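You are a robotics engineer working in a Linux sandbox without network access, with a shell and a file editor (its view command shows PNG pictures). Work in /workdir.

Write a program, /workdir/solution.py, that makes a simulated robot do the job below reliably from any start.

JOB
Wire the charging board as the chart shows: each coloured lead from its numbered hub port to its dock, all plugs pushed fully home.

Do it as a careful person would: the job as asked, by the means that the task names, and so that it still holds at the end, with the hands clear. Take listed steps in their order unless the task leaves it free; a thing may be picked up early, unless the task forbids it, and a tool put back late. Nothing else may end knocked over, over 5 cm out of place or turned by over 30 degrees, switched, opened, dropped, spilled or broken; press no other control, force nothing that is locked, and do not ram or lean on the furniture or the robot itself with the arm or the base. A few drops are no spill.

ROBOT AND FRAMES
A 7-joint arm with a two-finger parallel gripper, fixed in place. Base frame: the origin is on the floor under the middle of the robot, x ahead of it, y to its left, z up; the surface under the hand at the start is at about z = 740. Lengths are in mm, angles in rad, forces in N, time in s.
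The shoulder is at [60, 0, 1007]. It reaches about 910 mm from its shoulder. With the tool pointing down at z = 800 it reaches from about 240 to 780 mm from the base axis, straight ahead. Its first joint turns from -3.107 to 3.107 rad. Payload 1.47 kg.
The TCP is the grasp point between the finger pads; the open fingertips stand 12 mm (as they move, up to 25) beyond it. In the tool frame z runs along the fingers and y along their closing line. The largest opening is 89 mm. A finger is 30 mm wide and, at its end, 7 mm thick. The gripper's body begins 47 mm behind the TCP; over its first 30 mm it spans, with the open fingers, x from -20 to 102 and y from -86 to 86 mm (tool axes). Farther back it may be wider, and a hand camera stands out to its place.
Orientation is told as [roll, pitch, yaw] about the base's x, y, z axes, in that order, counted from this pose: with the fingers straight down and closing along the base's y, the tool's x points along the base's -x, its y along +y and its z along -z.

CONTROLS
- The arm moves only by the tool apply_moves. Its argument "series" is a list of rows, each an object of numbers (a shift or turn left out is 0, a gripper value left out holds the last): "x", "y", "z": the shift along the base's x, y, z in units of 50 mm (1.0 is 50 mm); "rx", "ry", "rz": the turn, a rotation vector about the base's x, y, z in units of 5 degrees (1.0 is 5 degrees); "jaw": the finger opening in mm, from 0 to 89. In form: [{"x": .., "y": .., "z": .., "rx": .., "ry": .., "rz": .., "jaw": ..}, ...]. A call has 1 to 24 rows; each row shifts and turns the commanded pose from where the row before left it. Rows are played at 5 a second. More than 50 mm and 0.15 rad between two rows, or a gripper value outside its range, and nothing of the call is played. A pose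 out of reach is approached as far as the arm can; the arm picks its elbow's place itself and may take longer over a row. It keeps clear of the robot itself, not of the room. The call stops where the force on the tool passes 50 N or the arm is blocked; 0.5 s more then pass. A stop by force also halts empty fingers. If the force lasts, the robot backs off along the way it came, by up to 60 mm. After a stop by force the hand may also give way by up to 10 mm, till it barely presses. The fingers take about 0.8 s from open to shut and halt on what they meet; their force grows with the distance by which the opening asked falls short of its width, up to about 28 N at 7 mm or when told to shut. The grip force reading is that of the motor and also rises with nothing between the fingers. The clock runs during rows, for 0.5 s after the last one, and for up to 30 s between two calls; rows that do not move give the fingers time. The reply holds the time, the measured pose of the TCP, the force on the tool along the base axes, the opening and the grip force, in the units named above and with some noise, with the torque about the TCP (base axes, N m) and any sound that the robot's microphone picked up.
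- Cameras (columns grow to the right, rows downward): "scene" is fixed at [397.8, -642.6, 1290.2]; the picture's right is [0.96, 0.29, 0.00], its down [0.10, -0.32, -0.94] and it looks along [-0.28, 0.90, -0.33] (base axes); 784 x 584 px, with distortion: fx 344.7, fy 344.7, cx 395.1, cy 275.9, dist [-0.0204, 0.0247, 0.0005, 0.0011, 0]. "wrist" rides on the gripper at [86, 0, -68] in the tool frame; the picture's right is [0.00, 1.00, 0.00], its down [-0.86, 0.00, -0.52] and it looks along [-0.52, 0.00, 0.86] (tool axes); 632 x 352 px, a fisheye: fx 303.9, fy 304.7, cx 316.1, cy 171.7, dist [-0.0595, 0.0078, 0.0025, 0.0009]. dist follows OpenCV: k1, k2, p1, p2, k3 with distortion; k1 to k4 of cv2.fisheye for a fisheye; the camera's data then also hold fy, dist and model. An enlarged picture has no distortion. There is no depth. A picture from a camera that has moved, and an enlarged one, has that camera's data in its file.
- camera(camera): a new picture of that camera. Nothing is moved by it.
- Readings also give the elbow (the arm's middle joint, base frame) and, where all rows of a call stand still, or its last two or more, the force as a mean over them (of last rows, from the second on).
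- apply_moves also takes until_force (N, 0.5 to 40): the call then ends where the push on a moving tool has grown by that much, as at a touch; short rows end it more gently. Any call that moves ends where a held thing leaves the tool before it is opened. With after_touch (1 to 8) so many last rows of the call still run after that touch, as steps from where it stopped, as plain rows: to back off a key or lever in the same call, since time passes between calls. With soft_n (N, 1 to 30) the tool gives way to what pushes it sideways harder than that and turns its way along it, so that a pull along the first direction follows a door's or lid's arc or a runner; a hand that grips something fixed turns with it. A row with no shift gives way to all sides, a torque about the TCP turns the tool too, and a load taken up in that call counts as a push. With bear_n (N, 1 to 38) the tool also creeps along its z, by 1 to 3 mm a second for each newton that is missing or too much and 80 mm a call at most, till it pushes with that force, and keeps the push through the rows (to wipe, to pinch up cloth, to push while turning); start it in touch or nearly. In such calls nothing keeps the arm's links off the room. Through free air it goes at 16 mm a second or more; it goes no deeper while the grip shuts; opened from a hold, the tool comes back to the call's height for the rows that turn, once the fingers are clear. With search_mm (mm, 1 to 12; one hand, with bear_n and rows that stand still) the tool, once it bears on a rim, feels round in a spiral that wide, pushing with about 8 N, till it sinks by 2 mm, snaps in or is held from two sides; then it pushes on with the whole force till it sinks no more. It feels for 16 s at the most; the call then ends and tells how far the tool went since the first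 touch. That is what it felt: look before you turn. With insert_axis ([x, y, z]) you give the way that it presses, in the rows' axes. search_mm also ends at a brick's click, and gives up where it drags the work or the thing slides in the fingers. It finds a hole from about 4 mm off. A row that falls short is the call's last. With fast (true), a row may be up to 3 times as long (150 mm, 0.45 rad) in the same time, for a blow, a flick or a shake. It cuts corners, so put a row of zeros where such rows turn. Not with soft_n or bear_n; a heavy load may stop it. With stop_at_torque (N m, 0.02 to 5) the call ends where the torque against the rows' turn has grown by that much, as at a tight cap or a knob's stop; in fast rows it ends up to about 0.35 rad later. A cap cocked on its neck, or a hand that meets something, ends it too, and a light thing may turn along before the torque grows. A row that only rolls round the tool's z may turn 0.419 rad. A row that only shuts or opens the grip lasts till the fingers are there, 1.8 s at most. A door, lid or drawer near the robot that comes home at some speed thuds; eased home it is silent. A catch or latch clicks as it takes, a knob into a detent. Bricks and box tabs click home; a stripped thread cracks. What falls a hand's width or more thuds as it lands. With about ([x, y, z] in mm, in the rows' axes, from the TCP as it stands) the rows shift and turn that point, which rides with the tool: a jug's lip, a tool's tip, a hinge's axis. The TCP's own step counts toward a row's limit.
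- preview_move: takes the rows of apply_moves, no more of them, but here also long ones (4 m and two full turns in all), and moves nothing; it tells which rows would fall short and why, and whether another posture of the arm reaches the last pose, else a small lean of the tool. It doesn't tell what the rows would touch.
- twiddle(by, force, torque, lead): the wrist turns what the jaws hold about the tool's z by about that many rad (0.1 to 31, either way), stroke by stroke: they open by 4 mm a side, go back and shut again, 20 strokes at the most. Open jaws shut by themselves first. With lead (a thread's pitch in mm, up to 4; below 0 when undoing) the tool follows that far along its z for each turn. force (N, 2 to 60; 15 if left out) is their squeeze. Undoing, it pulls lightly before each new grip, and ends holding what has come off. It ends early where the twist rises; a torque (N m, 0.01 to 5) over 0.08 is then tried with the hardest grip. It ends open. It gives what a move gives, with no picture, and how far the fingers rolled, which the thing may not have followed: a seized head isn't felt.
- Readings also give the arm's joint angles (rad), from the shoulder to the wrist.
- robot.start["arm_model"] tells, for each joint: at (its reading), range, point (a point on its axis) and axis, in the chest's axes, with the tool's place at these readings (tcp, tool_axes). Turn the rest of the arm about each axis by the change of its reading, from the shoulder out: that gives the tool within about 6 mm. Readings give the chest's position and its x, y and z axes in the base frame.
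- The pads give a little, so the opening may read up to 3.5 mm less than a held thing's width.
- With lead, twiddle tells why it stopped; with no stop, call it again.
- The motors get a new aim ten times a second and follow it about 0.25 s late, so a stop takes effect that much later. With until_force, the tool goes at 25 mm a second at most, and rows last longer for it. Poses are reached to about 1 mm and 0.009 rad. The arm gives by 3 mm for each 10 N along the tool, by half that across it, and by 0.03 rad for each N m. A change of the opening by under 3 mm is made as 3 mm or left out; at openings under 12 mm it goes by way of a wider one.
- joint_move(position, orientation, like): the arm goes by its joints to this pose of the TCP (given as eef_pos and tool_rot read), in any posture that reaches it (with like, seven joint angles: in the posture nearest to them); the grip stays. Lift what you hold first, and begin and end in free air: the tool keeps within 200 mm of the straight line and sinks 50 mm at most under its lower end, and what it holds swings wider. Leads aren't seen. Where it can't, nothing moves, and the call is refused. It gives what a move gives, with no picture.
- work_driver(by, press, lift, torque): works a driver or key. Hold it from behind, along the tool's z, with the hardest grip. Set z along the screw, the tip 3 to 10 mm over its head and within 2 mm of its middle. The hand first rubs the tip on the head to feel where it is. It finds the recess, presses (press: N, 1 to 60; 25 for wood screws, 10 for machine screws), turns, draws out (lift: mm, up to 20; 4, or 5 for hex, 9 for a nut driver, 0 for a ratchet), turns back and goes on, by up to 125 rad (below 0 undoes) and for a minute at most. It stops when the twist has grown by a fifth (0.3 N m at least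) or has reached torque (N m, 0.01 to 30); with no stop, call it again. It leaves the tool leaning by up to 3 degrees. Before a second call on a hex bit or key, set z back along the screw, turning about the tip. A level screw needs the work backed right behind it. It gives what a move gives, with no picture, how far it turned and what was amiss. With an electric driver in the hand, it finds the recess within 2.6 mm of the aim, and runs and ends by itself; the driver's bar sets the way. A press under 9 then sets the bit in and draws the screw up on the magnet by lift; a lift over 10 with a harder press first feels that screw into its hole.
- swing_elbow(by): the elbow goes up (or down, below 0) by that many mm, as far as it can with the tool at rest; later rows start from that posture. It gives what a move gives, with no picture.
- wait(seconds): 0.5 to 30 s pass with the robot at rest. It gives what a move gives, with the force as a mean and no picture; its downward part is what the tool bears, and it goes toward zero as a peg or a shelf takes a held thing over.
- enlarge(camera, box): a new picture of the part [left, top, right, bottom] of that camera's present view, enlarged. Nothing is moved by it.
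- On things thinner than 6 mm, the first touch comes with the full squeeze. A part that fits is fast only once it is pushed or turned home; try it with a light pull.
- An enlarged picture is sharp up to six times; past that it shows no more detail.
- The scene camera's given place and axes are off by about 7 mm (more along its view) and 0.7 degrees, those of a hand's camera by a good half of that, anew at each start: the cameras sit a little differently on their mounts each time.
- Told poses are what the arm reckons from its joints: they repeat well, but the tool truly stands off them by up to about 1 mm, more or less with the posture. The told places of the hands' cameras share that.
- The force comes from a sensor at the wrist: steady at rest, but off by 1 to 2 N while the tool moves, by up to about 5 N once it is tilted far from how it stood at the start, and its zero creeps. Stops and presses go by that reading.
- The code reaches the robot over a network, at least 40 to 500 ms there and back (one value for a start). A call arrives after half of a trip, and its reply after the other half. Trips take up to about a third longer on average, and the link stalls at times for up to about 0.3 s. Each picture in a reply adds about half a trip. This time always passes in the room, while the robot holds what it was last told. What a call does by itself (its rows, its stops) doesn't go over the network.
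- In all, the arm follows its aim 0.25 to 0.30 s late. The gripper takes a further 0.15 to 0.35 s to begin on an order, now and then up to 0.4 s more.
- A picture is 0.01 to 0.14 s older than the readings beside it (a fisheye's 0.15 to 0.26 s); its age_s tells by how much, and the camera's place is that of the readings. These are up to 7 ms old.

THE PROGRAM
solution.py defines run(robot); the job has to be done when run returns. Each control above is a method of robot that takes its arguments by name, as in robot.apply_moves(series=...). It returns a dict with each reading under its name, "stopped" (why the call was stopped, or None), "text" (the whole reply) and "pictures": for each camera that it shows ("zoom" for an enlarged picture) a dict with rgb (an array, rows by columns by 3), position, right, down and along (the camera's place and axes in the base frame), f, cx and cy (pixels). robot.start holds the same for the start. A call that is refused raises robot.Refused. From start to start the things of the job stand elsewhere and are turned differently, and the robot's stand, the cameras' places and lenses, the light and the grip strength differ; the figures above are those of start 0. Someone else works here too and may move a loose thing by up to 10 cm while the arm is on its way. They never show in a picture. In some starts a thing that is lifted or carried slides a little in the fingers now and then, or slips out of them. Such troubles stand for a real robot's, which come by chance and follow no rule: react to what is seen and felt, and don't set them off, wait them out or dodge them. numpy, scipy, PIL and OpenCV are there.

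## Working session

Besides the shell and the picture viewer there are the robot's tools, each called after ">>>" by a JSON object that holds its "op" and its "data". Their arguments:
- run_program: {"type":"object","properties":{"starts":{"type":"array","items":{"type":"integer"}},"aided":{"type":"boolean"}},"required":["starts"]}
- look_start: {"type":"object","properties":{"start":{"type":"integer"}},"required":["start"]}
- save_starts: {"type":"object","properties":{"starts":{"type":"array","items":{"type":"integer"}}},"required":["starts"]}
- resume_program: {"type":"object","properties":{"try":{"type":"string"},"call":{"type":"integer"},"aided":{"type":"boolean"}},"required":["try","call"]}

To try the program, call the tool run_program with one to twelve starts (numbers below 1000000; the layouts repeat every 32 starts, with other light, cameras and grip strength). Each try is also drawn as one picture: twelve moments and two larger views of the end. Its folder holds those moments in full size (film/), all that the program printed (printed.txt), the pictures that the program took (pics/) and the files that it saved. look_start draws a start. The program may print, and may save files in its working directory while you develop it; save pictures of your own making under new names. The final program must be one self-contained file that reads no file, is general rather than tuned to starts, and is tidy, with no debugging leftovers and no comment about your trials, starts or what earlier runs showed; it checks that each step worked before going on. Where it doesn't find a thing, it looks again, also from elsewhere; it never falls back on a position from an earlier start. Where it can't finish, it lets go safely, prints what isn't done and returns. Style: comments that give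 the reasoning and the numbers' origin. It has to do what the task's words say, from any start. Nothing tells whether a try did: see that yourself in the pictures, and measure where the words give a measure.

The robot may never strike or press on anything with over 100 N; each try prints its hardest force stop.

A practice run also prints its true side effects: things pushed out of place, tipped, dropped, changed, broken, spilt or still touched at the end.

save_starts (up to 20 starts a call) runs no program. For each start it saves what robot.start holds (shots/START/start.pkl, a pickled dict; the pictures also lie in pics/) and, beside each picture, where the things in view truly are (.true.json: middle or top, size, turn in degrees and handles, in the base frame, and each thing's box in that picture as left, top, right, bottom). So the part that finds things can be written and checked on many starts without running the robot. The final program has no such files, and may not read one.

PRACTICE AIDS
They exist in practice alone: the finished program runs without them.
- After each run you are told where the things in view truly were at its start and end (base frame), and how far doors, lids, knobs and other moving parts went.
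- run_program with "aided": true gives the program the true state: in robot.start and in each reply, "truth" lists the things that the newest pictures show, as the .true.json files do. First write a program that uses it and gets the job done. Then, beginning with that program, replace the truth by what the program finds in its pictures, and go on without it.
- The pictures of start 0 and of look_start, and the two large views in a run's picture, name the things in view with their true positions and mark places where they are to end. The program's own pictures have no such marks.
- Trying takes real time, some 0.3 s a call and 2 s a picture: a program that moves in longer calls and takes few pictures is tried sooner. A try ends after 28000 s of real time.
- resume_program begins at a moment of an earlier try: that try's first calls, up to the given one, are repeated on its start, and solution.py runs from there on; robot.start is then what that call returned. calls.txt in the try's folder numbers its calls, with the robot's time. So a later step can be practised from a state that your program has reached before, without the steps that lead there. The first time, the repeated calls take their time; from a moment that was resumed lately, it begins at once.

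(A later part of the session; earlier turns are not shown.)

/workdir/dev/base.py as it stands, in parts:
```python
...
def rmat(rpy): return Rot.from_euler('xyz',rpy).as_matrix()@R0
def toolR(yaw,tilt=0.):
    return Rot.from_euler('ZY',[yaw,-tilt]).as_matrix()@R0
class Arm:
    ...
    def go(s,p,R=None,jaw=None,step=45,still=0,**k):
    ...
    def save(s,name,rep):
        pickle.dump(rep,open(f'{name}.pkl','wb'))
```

View /workdir/runs/004_start0/film.png

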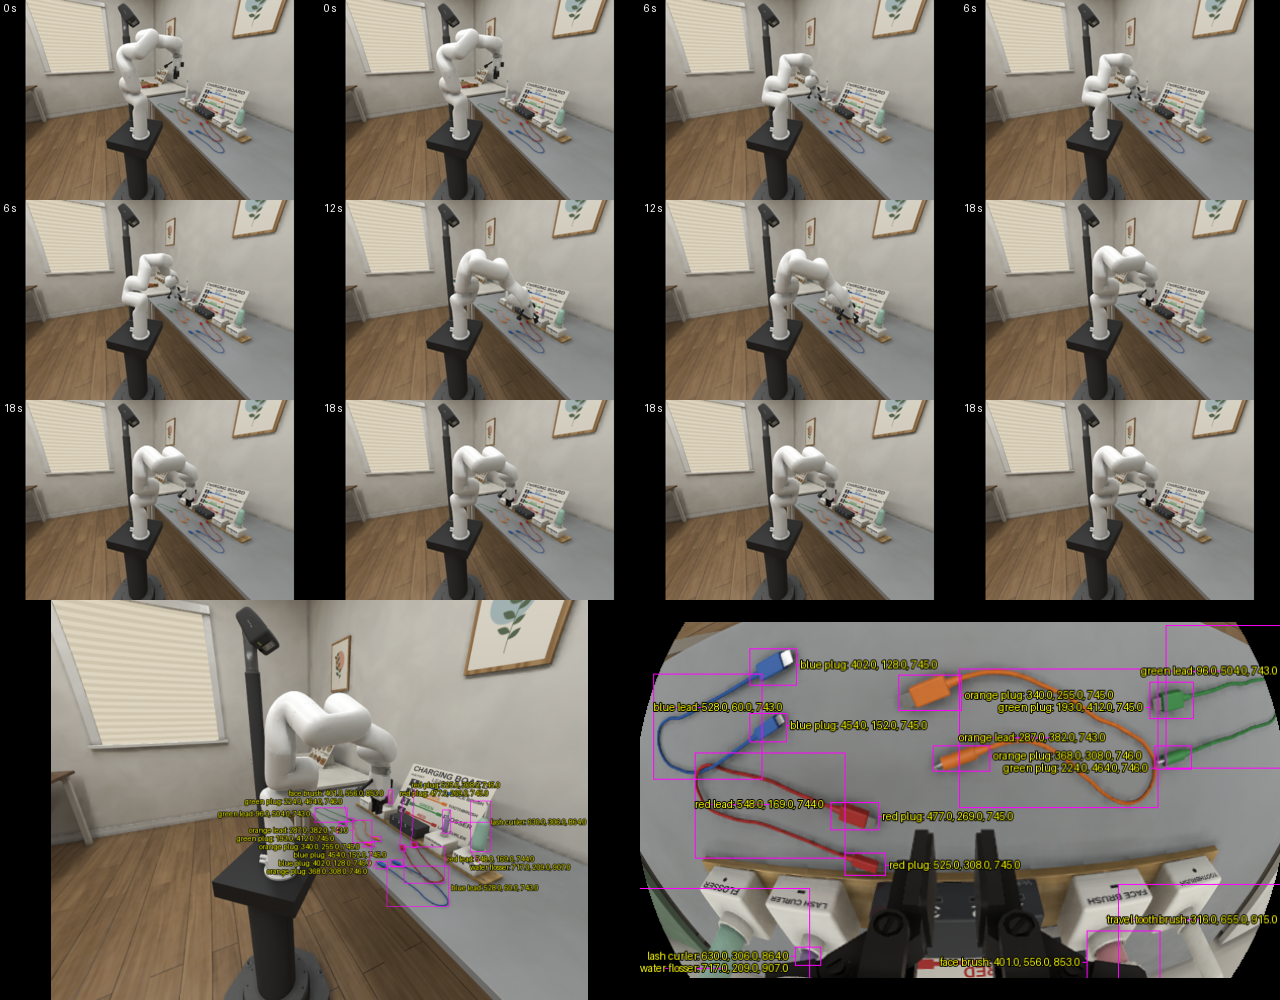

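```bash
cd /workdir; python3 -c "
import cv2,numpy as np
ims=[cv2.imread(f'runs/004_start0/pics/{n}_zoom.png') for n in ['005','007','009','012','014','017']]
ims=[cv2.resize(i,(632,632)) for i in ims]
ims=[i[::-1,::-1] for i in ims[:5]]+ims[5:]
cv2.imwrite('dev/v.jpg',np.vstack([np.hstack(ims[:3]),np.hstack(ims[3:])]))
import pickle
d=pickle.load(open('runs/004_start0/shut.pkl','rb'))
print(d['text'])
for t in d['truth']: print(t)
"
```

```text
clock: 18.1
eef_pos: [360.2, 296.7, 900.2]
tool_rot: [0.004, 0.002, 0.708]
force: [-0.1, 0.2, 0.1]
mean force: [-0.3, 0.08, -0.01]
torque: [-0.03, -0.01, 0.0]
grip_width: 16.8
finger_force: 0.1
joint angles: [-0.892, 0.452, 1.754, 2.297, -0.531, 1.004, -2.663]
elbow: [175.0, -60.9, 1275.2]
joints allow a turn about the tool's z of: [5.934, -0.698]
chest position: [-0.0, -0.1, 1007.0]
chest axes: [[1.0, 0.0, 0.0], [0.0, 1.0, 0.0], [0.0, 0.0, 1.0]]
{'name': 'blue lead', 'centre': [528.0, 60.0, 743.0], 'corners': [[603.0, 14.0, 742.0], [472.0, 142.0, 746.0], [419.0, 116.0, 745.0], [577.0, -15.0, 742.0]], 'top_z': 747.0}
{'name': 'blue plug', 'centre': [402.0, 128.0, 745.0], 'size': [17.0, 10.0, 47.0], 'yaw': 54.0, 'tilt': 90, 'foot_top_z': [740.0, 750.0]}
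{'name': 'blue plug', 'centre': [454.0, 152.0, 745.0], 'size': [13.0, 10.0, 44.0], 'yaw': 61.0, 'tilt': 88, 'foot_top_z': [740.0, 751.0]}
{'name': 'orange lead', 'centre': [287.0, 382.0, 743.0], 'corners': [[286.0, 474.0, 742.0], [247.0, 458.0, 742.0], [321.0, 265.0, 745.0], [349.0, 318.0, 746.0]], 'top_z': 746.0}
{'name': 'orange plug', 'centre': [340.0, 255.0, 745.0], 'size': [17.0, 10.0, 47.0], 'yaw': -118.0, 'tilt': 90, 'foot_top_z': [740.0, 750.0]}
{'name': 'orange plug', 'centre': [368.0, 308.0, 746.0], 'size': [12.0, 12.0, 48.0], 'yaw': -118.0, 'tilt': 90, 'foot_top_z': [740.0, 752.0]}
{'name': 'green lead', 'centre': [96.0, 504.0, 743.0], 'corners': [[205.0, 475.0, 746.0], [33.0, 569.0, 742.0], [8.0, 529.0, 742.0], [174.0, 423.0, 745.0]], 'top_z': 746.0}
{'name': 'green plug', 'centre': [193.0, 412.0, 745.0], 'size': [17.0, 10.0, 47.0], 'yaw': -121.0, 'tilt': 90, 'foot_top_z': [740.0, 750.0]}
{'name': 'green plug', 'centre': [224.0, 464.0, 746.0], 'size': [12.0, 12.0, 48.0], 'yaw': -121.0, 'tilt': 90, 'foot_top_z': [740.0, 752.0]}
{'name': 'red lead', 'centre': [548.0, 169.0, 744.0], 'corners': [[531.0, 289.0, 745.0], [483.0, 249.0, 745.0], [563.0, 80.0, 747.0], [604.0, 103.0, 748.0]], 'top_z': 749.0}
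{'name': 'red plug', 'centre': [477.0, 269.0, 745.0], 'size': [17.0, 10.0, 47.0], 'yaw': 18.0, 'tilt': 90, 'foot_top_z': [740.0, 750.0]}
{'name': 'red plug', 'centre': [525.0, 308.0, 745.0], 'size': [13.0, 10.0, 44.0], 'yaw': 18.0, 'tilt': 90, 'foot_top_z': [740.0, 750.0]}
{'name': 'face brush', 'centre': [401.0, 556.0, 853.0], 'size': [42.0, 41.0, 93.0], 'yaw': -48.0, 'tilt': 0, 'foot_top_z': [806.0, 899.0]}
{'name': 'lash curler', 'centre': [630.0, 306.0, 864.0], 'size': [20.0, 20.0, 116.0], 'yaw': -48.0, 'tilt': 0, 'foot_top_z': [806.0, 922.0]}
{'name': 'travel toothbrush', 'centre': [316.0, 655.0, 915.0], 'size': [26.0, 26.0, 218.0], 'yaw': -48.0, 'tilt': 0, 'foot_top_z': [806.0, 1024.0]}
{'name': 'water flosser', 'centre': [717.0, 209.0, 907.0], 'size': [42.0, 42.0, 202.0], 'yaw': -48.0, 'tilt': 0, 'foot_top_z': [806.0, 1008.0]}
```

View /workdir/dev/v.jpg

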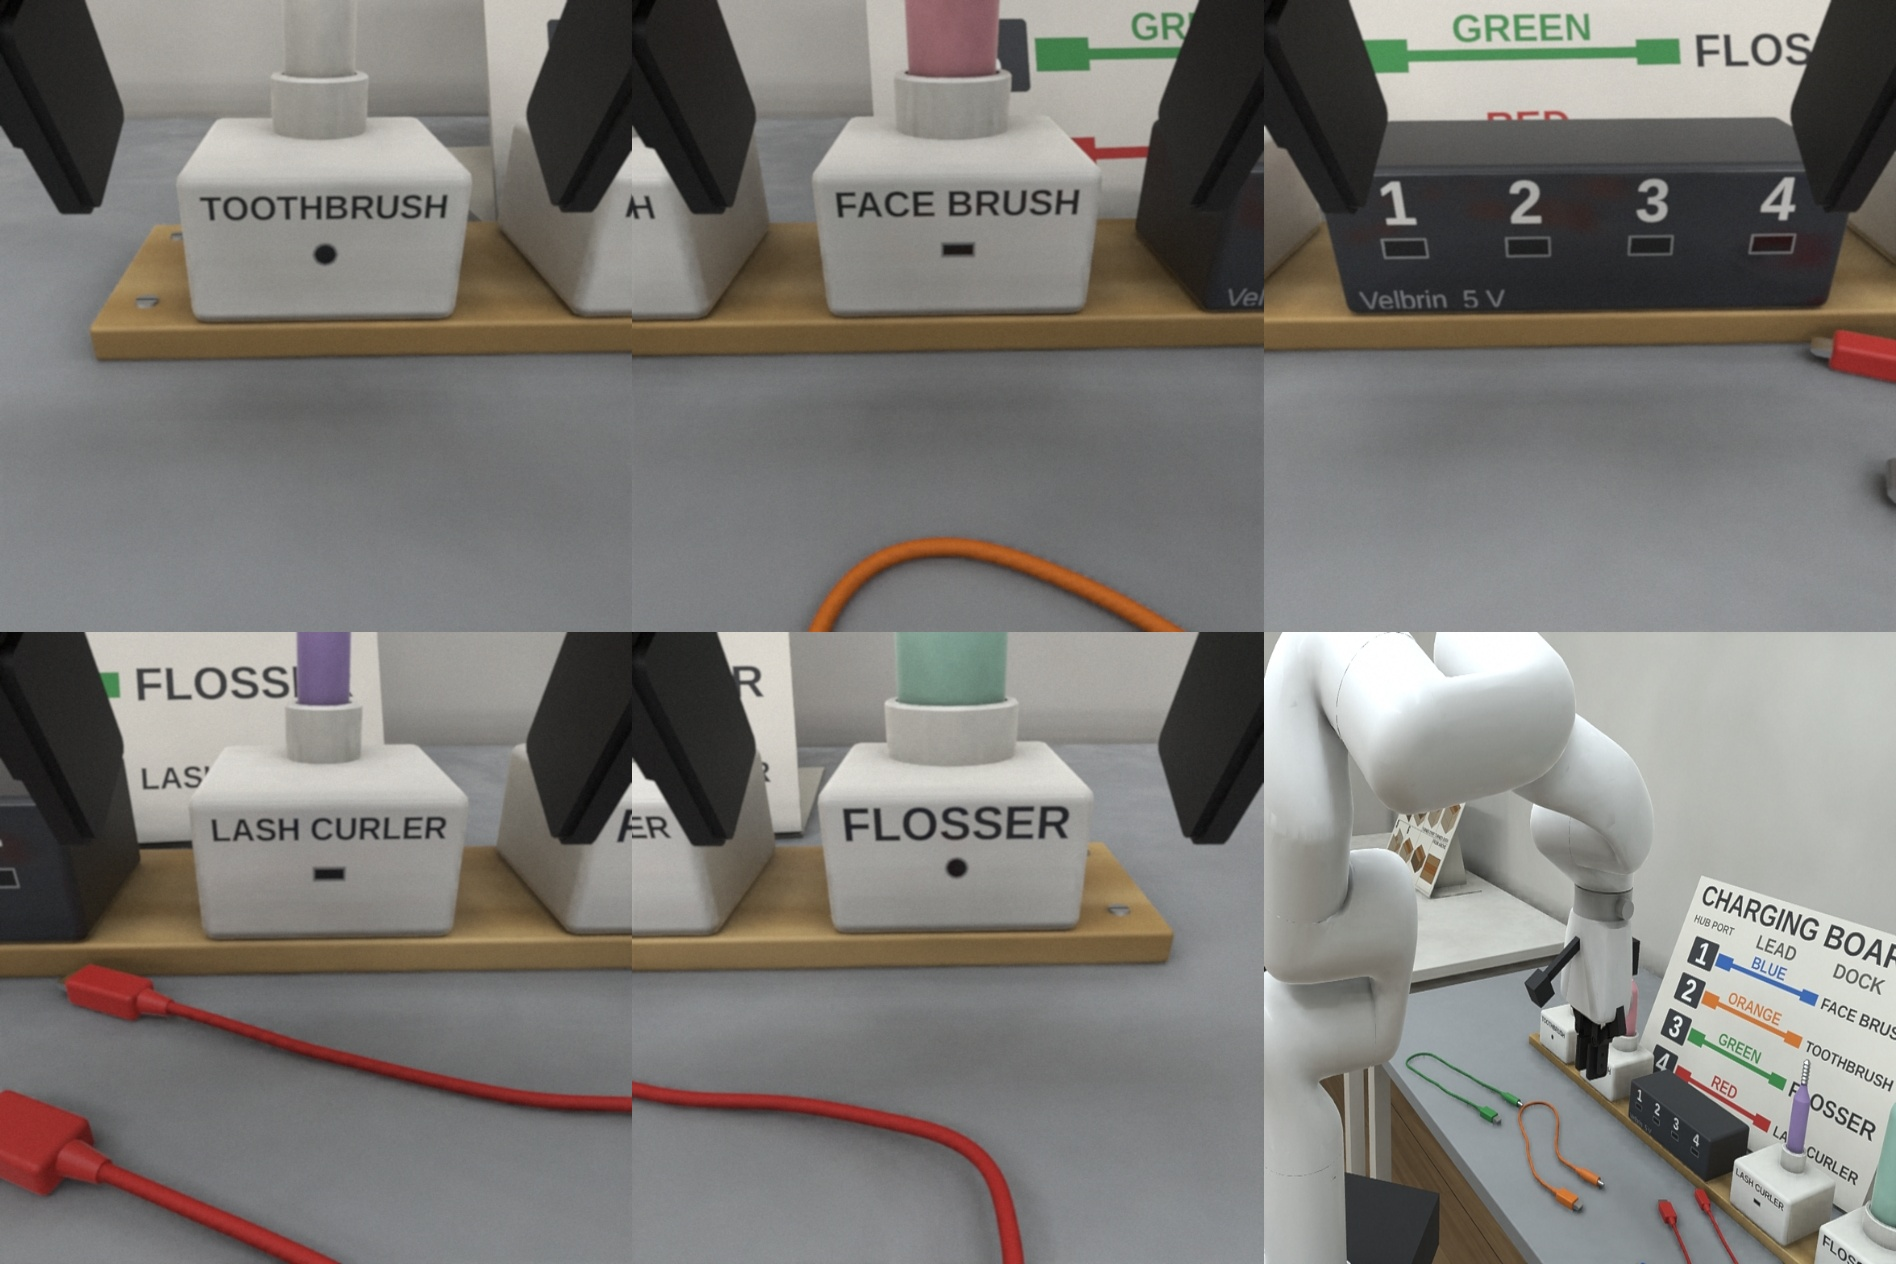

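```bash
cd /workdir; cat >> dev/base.py <<'E'
Z=np.array([0,0,1.])
def fish_proj(pic,P):
    d=np.atleast_2d(P)-pic['position']; x=d@pic['right']; y=d@pic['down']; z=d@pic['along']
    if pic.get('model')=='fisheye':
        r=np.hypot(x,y)+1e-12; t=np.arctan2(r,z); k=pic['dist']; td=t*(1+k[0]*t**2+k[1]*t**4+k[2]*t**6+k[3]*t**8)
        return np.c_[pic['cx']+pic['f']*td*x/r,pic['cy']+pic['fy']*td*y/r]
    return np.c_[pic['cx']+pic['f']*x/z,pic['cy']+pic.get('fy',pic['f'])*y/z]
def zoom_at(a,P,half,name):
    R=rmat(a.last['tool_rot']); p=np.array(a.last['eef_pos'])
    w=a.r.start['pictures']['wrist']; Rs=rmat(a.r.start['tool_rot']); ps=np.array(a.r.start['eef_pos'])
    M=R@Rs.T
    pic=dict(w); pic['position']=p+M@(w['position']-ps)
    for k in('right','down','along'): pic[k]=M@w[k]
    u,v=fish_proj(pic,P)[0]
    z=a.r.enlarge(camera='wrist',box=[float(x) for x in (u-half,v-half,u+half,v+half)])
    z['state']=a.last; a.save(name,z); return z
def board(robot):
    T={t['name']:np.array(t['centre'])*[1,1,0] for t in robot.wait(seconds=.5)['truth']}
    P=np.array([T[k] for k in('travel toothbrush','face brush','lash curler','water flosser')])
    c=P.mean(0); u=(P-c).T@np.array([-300,-170,170,300.]); u/=np.linalg.norm(u); n=np.array([-u[1],u[0],0])
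    return c,u,n,np.arctan2(n[1],n[0])
E
cat dev/base.py > solution.py; cat >> solution.py <<'E'
def run(robot):
    a=Arm(robot)
    sc=robot.start['pictures']['scene']
    P=sc['position']+sc['along']*330
    P=np.array([330,250,1060.]); print(P)
    d=P-sc['position']; az=np.arctan2(d[1],d[0]); print(az)
    def snap(name,off,half):
        u,v=fish_proj(sc,a.p+off)[0]
        z=robot.enlarge(camera='scene',box=[u-half,v-half,u+half,v+half]); z['state']=a.last; a.save(name,z)
    P=sc['position']+np.array([np.cos(az),np.sin(az),0])*330; P[2]=1120
    a.go(P,toolR(az+np.pi/2),jaw=17,still=3); 
    a.save('s0',robot.camera(camera='scene'))
    snap('g0',Z*60,130); snap('g1',Z*0,50)
    a.go(P,toolR(az),jaw=17,still=3); snap('g2',Z*0,60)
    a.go(P,toolR(az),jaw=40,still=5); snap('g3',Z*0,60)
    a.go(P,toolR(az),jaw=89,still=5); snap('g4',Z*0,60)
E
```

```text
(no output)
```

>>> {"op": "run_program", "data": {"starts": [20], "aided": true}}

```text
start 20: the program crashed; ended at 3 s after 3 calls; force stops 0; side effects: none; picture: runs/005_start20/film.png
truly, at the start (base frame, mm): blue lead middle [565.0, 201.0, 743.0]; blue plug middle [445.0, 258.0, 745.0], turned 52.0 degrees; blue plug middle [483.0, 305.0, 745.0], turned 52.0 degrees; orange lead middle [190.0, 653.0, 744.0]; orange plug middle [239.0, 547.0, 745.0], turned -163.0 degrees; orange plug middle [296.0, 564.0, 746.0], turned -163.0 degrees; green lead middle [133.0, 586.0, 743.0]; green plug middle [148.0, 453.0, 745.0], turned -161.0 degrees; green plug middle [205.0, 472.0, 746.0], turned -161.0 degrees; red lead middle [402.0, 258.0, 744.0]; red plug middle [296.0, 336.0, 745.0], turned 39.0 degrees; red plug middle [343.0, 373.0, 745.0], turned 39.0 degrees; lash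 curler middle [563.0, 423.0, 864.0], turned -44.0 degrees; water flosser middle [657.0, 332.0, 907.0], turned -44.0 degrees; face brush middle [318.0, 658.0, 853.0], turned -44.0 degrees
truly, at the end (base frame, mm): blue lead middle [565.0, 201.0, 743.0]; blue plug middle [445.0, 258.0, 745.0], turned 52.0 degrees; blue plug middle [483.0, 305.0, 745.0], turned 52.0 degrees; orange lead middle [190.0, 653.0, 744.0]; orange plug middle [239.0, 547.0, 745.0], turned -163.0 degrees; orange plug middle [296.0, 564.0, 746.0], turned -163.0 degrees; green lead middle [133.0, 586.0, 743.0]; green plug middle [148.0, 453.0, 745.0], turned -161.0 degrees; green plug middle [205.0, 472.0, 746.0], turned -161.0 degrees; red lead middle [402.0, 258.0, 744.0]; red plug middle [296.0, 336.0, 745.0], turned 39.0 degrees; red plug middle [343.0, 373.0, 745.0], turned 39.0 degrees; lash curler middle [563.0, 423.0, 864.0], turned -44.0 degrees; water flosser middle [657.0, 332.0, 907.0], turned -44.0 degrees
[ 330.  250. 1060.]
-0.7385544915251617
go [ 298.2  278.9 1120. ] -> [298.2, 279.0, 1119.9] [0.002, -0.002, 0.831] [0.3, 0.1, 0.1] None [] 2.29
Traceback (most recent call last):
  File "solution.py", line 62, in run
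    snap('g0',Z*60,130); snap('g1',Z*0,50)
    ~~~~^^^^^^^^^^^^^^^
  File "solution.py", line 58, in snap
    z=robot.enlarge(camera='scene',box=[u-half,v-half,u+half,v+half]); z['state']=a.last; a.save(name,z)
Refused: -10.156685038349224 is not a number from 0 to 584
```

```bash
cd /workdir; sed -i 's/\*330; P\[2\]=1120/*480; P[2]=1100/; s/box=\[u-half,v-half,u+half,v+half\]); z\[/box=[max(0,u-half),max(0,v-half),min(784,u+half),min(584,v+half)]); z[/; s/P=np.array(\[330,250,1060.\])/P=np.array([420,0,1060.])/; s/Z\*60,130/Z*90,110/; s/Z\*0,50/Z*10,45/; s/Z\*0,60/Z*20,55/g' solution.py; tail -16 solution.py
```

```text
def run(robot):
    a=Arm(robot)
    sc=robot.start['pictures']['scene']
    P=sc['position']+sc['along']*330
    P=np.array([420,0,1060.]); print(P)
    d=P-sc['position']; az=np.arctan2(d[1],d[0]); print(az)
    def snap(name,off,half):
        u,v=fish_proj(sc,a.p+off)[0]
        z=robot.enlarge(camera='scene',box=[max(0,u-half),max(0,v-half),min(784,u+half),min(584,v+half)]); z['state']=a.last; a.save(name,z)
    P=sc['position']+np.array([np.cos(az),np.sin(az),0])*480; P[2]=1100
    a.go(P,toolR(az+np.pi/2),jaw=17,still=3); 
    a.save('s0',robot.camera(camera='scene'))
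    snap('g0',Z*90,110); snap('g1',Z*10,45)
    a.go(P,toolR(az),jaw=17,still=3); snap('g2',Z*20,55)
    a.go(P,toolR(az),jaw=40,still=5); snap('g3',Z*20,55)
    a.go(P,toolR(az),jaw=89,still=5); snap('g4',Z*20,55)
```

>>> {"op": "run_program", "data": {"starts": [2], "aided": true}}

```text
start 2: the program ran to its end; ended at 14 s after 11 calls; force stops 0; side effects: none; picture: runs/006_start2/film.png
truly, at the start (base frame, mm): blue lead middle [330.0, 220.0, 743.0]; blue plug middle [220.0, 295.0, 745.0], turned 43.0 degrees; blue plug middle [265.0, 335.0, 745.0], turned 43.0 degrees; orange lead middle [155.0, 487.0, 744.0]; orange plug middle [271.0, 418.0, 745.0], turned -106.0 degrees; orange plug middle [287.0, 477.0, 746.0], turned -110.0 degrees; green lead middle [148.0, 488.0, 744.0]; green plug middle [152.0, 353.0, 745.0], turned -164.0 degrees; green plug middle [209.0, 370.0, 746.0], turned -164.0 degrees; red lead middle [441.0, 249.0, 743.0]; red plug middle [353.0, 349.0, 745.0], turned 28.0 degrees; red plug middle [407.0, 377.0, 745.0], turned 28.0 degrees; water flosser middle [629.0, 269.0, 907.0], turned -48.0 degrees; lash curler middle [543.0, 366.0, 864.0], turned -48.0 degrees
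truly, at the end (base frame, mm): blue lead middle [330.0, 220.0, 743.0]; blue plug middle [220.0, 295.0, 745.0], turned 43.0 degrees; blue plug middle [265.0, 335.0, 745.0], turned 43.0 degrees; orange lead middle [155.0, 487.0, 744.0]; orange plug middle [271.0, 418.0, 745.0], turned -106.0 degrees; orange plug middle [287.0, 477.0, 746.0], turned -110.0 degrees; green lead middle [148.0, 488.0, 744.0]; green plug middle [152.0, 353.0, 745.0], turned -164.0 degrees; green plug middle [209.0, 370.0, 746.0], turned -164.0 degrees; red lead middle [441.0, 249.0, 743.0]; red plug middle [353.0, 349.0, 745.0], turned 28.0 degrees; red plug middle [407.0, 377.0, 745.0], turned 28.0 degrees; water flosser middle [629.0, 269.0, 907.0], turned -48.0 degrees; lash curler middle [543.0, 366.0, 864.0], turned -48.0 degrees
[ 420.    0. 1060.]
1.5338513254705135
go [ 419.5  -12.7 1100. ] -> [390.7, 67.9, 1106.9] [0.002, -0.002, 1.55] [0.2, 0.1, -0.3] None [] 3.91
go [ 419.5  -12.7 1100. ] -> [390.6, 68.4, 1107.0] [-0.002, 0.0, -0.018] [-0.4, -0.3, -0.5] None [] 3.57
go [ 419.5  -12.7 1100. ] -> [390.6, 68.4, 1107.0] [-0.002, 0.0, -0.018] [-0.3, -0.2, -0.6] None [] 3.03
go [ 419.5  -12.7 1100. ] -> [390.6, 68.4, 1107.0] [-0.002, 0.0, -0.018] [-0.4, -0.3, -0.5] None [] 3.2
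```

```bash
cd /workdir; python3 -c "
import cv2,numpy as np,pickle
L=[pickle.load(open(f'runs/006_start2/g{i}.pkl','rb')) for i in range(5)]
print(L[0]['state']['text'])
ims=[cv2.resize(d['pictures']['zoom']['rgb'][:,:,::-1],(632,632)) for d in L]
ims.append(cv2.resize(pickle.load(open(f'runs/006_start2/s0.pkl','rb'))['pictures']['scene']['rgb'][:,:,::-1],(632,632)))
cv2.imwrite('dev/v.jpg',np.vstack([np.hstack(ims[:3]),np.hstack(ims[3:])]))
"
```

```text
clock: 4.4
eef_pos: [390.7, 67.9, 1106.9]
tool_rot: [0.002, -0.002, 1.55]
force: [0.2, 0.1, -0.3]
mean force: [0.15, 0.1, -0.24]
torque: [0.0, 0.03, 0.0]
grip_width: 16.8
finger_force: 0.1
joint angles: [2.67, -1.674, -0.368, 1.869, -1.11, 2.73, -3.058]
elbow: [332.8, -118.0, 1026.1]
joints allow a turn about the tool's z of: [6.283, 0.0]
chest position: [-0.1, -0.0, 1007.0]
chest axes: [[1.0, 0.0, 0.0], [0.0, 1.0, 0.0], [0.0, 0.0, 1.0]]
```

View /workdir/dev/v.jpg

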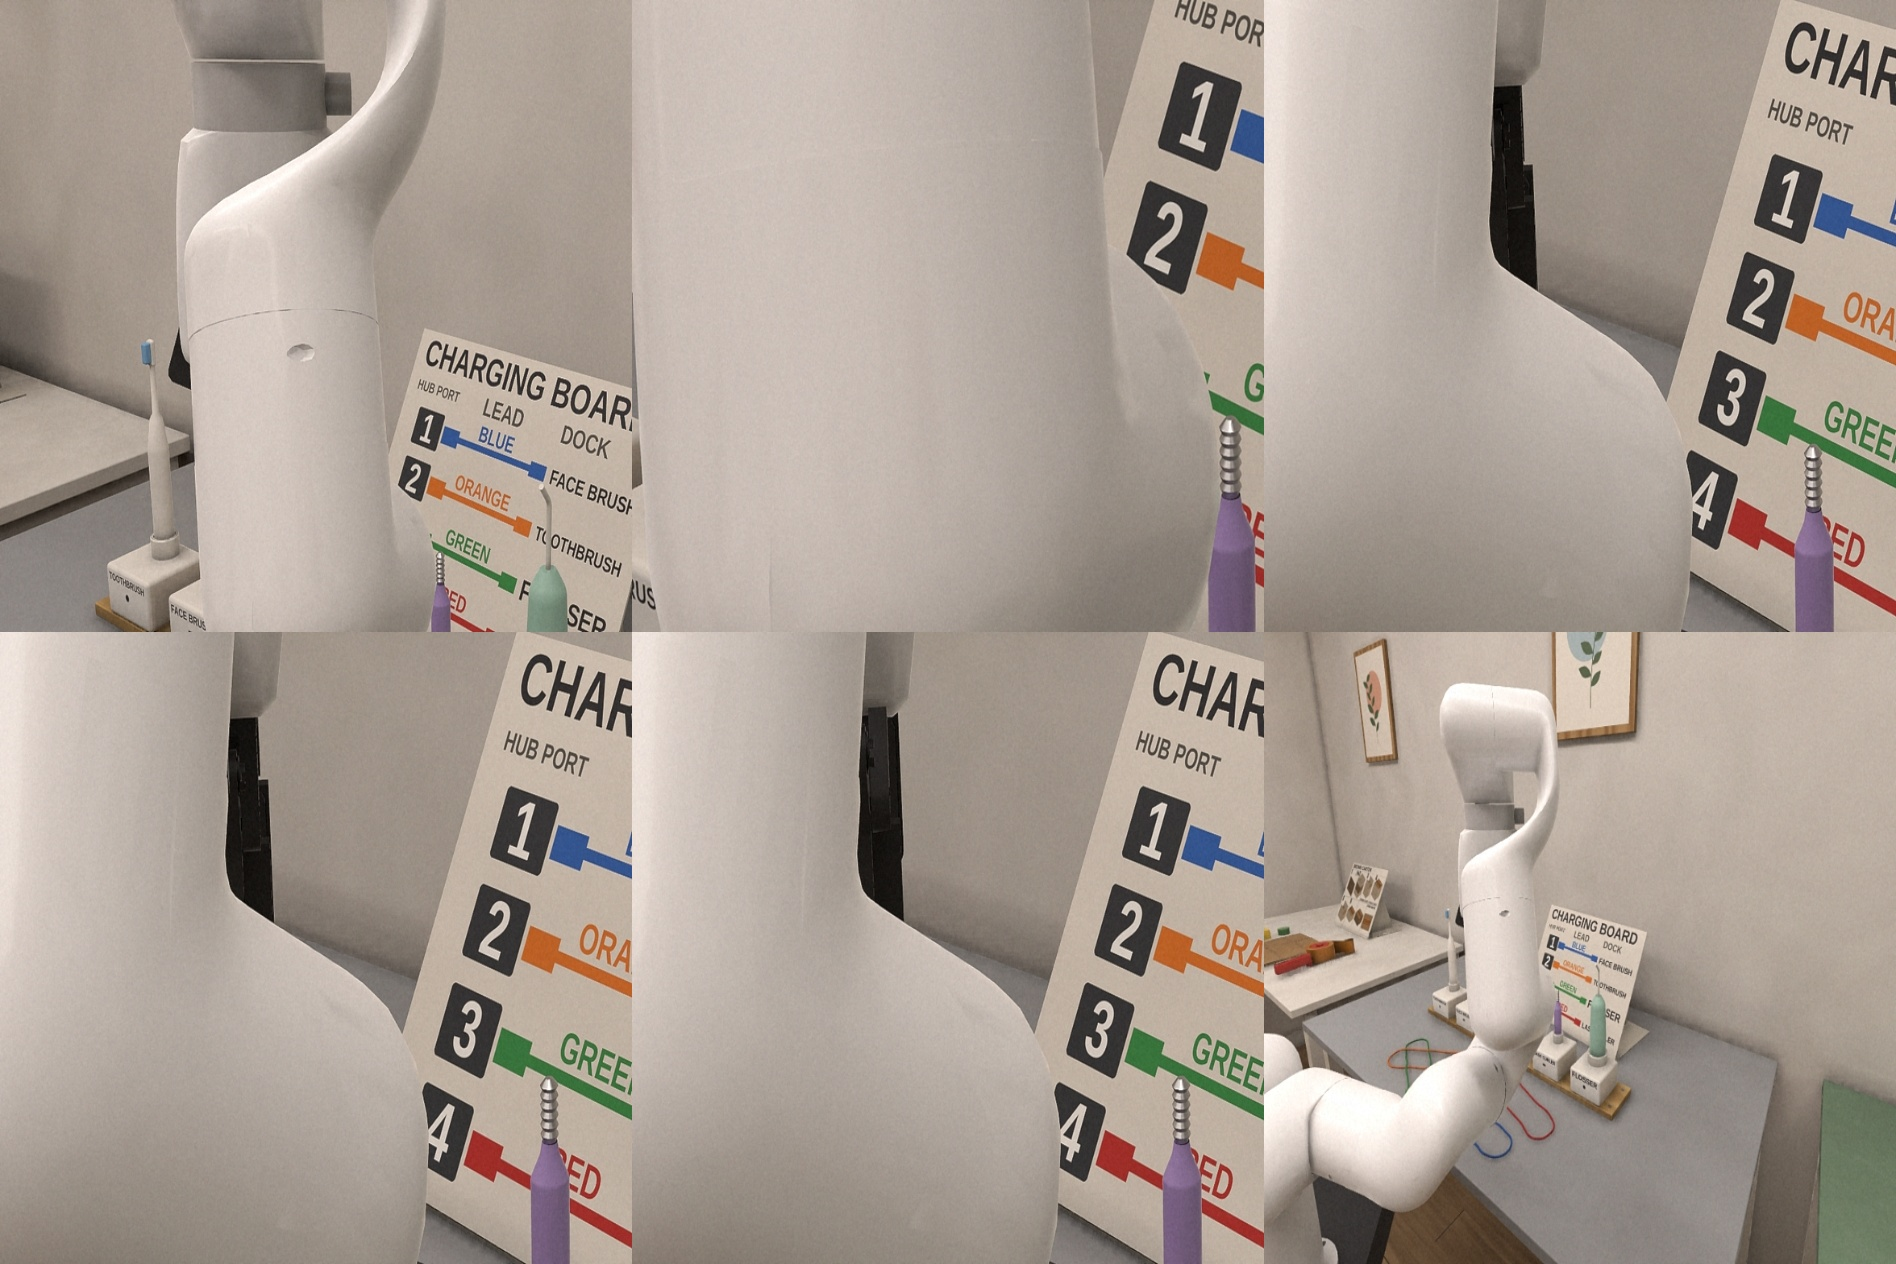

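```bash
cd /workdir; sed -i 's/toolR(az+np.pi\/2)/toolR(az-np.pi\/2)/; s/toolR(az),/toolR(az-np.pi),/g' solution.py; tail -8 solution.py
```

```text
        z=robot.enlarge(camera='scene',box=[max(0,u-half),max(0,v-half),min(784,u+half),min(584,v+half)]); z['state']=a.last; a.save(name,z)
    P=sc['position']+np.array([np.cos(az),np.sin(az),0])*480; P[2]=1100
    a.go(P,toolR(az-np.pi/2),jaw=17,still=3); 
    a.save('s0',robot.camera(camera='scene'))
    snap('g0',Z*90,110); snap('g1',Z*10,45)
    a.go(P,toolR(az-np.pi),jaw=17,still=3); snap('g2',Z*20,55)
    a.go(P,toolR(az-np.pi),jaw=40,still=5); snap('g3',Z*20,55)
    a.go(P,toolR(az-np.pi),jaw=89,still=5); snap('g4',Z*20,55)
```

>>> {"op": "run_program", "data": {"starts": [2]}}

```text
start 2: the program ran to its end; ended at 11 s after 10 calls; force stops 0; side effects: none; picture: runs/007_start2/film.png
truly, at the start (base frame, mm): blue lead middle [330.0, 220.0, 743.0]; blue plug middle [220.0, 295.0, 745.0], turned 43.0 degrees; blue plug middle [265.0, 335.0, 745.0], turned 43.0 degrees; orange lead middle [155.0, 487.0, 744.0]; orange plug middle [271.0, 418.0, 745.0], turned -106.0 degrees; orange plug middle [287.0, 477.0, 746.0], turned -110.0 degrees; green lead middle [148.0, 488.0, 744.0]; green plug middle [152.0, 353.0, 745.0], turned -164.0 degrees; green plug middle [209.0, 370.0, 746.0], turned -164.0 degrees; red lead middle [441.0, 249.0, 743.0]; red plug middle [353.0, 349.0, 745.0], turned 28.0 degrees; red plug middle [407.0, 377.0, 745.0], turned 28.0 degrees; water flosser middle [629.0, 269.0, 907.0], turned -48.0 degrees; lash curler middle [543.0, 366.0, 864.0], turned -48.0 degrees
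truly, at the end (base frame, mm): blue lead middle [330.0, 220.0, 743.0]; blue plug middle [220.0, 295.0, 745.0], turned 43.0 degrees; blue plug middle [265.0, 335.0, 745.0], turned 43.0 degrees; orange lead middle [155.0, 487.0, 744.0]; orange plug middle [271.0, 418.0, 745.0], turned -106.0 degrees; orange plug middle [287.0, 477.0, 746.0], turned -110.0 degrees; green lead middle [148.0, 488.0, 744.0]; green plug middle [152.0, 353.0, 745.0], turned -164.0 degrees; green plug middle [209.0, 370.0, 746.0], turned -164.0 degrees; red lead middle [441.0, 249.0, 743.0]; red plug middle [353.0, 349.0, 745.0], turned 28.0 degrees; red plug middle [407.0, 377.0, 745.0], turned 28.0 degrees; water flosser middle [629.0, 269.0, 907.0], turned -48.0 degrees
[ 420.    0. 1060.]
1.5338513254705135
go [ 419.5  -12.7 1100. ] -> [419.5, -12.9, 1099.4] [-0.002, -0.002, -0.037] [0.2, -0.1, -0.5] None [] 2.57
go [ 419.5  -12.7 1100. ] -> [419.7, -13.1, 1099.7] [-0.004, -0.002, -1.609] [0.2, 0.0, -0.1] None [] 4.24
go [ 419.5  -12.7 1100. ] -> [419.7, -13.1, 1099.7] [-0.004, -0.002, -1.609] [0.2, 0.1, -0.1] None [] 2.36
go [ 419.5  -12.7 1100. ] -> [419.7, -13.1, 1099.7] [-0.004, -0.002, -1.609] [0.3, 0.1, -0.2] None [] 2.12
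```

```bash
cd /workdir; python3 -c "
import cv2,numpy as np,pickle
L=[pickle.load(open(f'runs/007_start2/g{i}.pkl','rb')) for i in range(5)]
ims=[]
for d in L:
    p=d['pictures']['zoom']; im=(255*(p['rgb'][:,:,::-1]/255.)**.55).astype(np.uint8).copy(); s=d['state']; T=np.array(s['eef_pos'])
    def pr(P):
        d=P-p['position']; return (int(p['cx']+p['f']*(d@p['right'])/(d@p['along'])),int(p['cy']+p['f']*(d@p['down'])/(d@p['along'])))
    for x in range(-120,121,20):
        for z in range(-20,321,20):
            cv2.circle(im,pr(T+[x,0,z]),2,(0,0,255) if x%100 and z%100 else (0,255,0),-1)
    ims.append(cv2.resize(im,(632,632)))
ims.append(cv2.resize(pickle.load(open(f'runs/007_start2/s0.pkl','rb'))['pictures']['scene']['rgb'][:,:,::-1],(632,632)))
cv2.imwrite('dev/v.jpg',np.vstack([np.hstack(ims[:3]),np.hstack(ims[3:])]))
"
```

```text
(no output)
```

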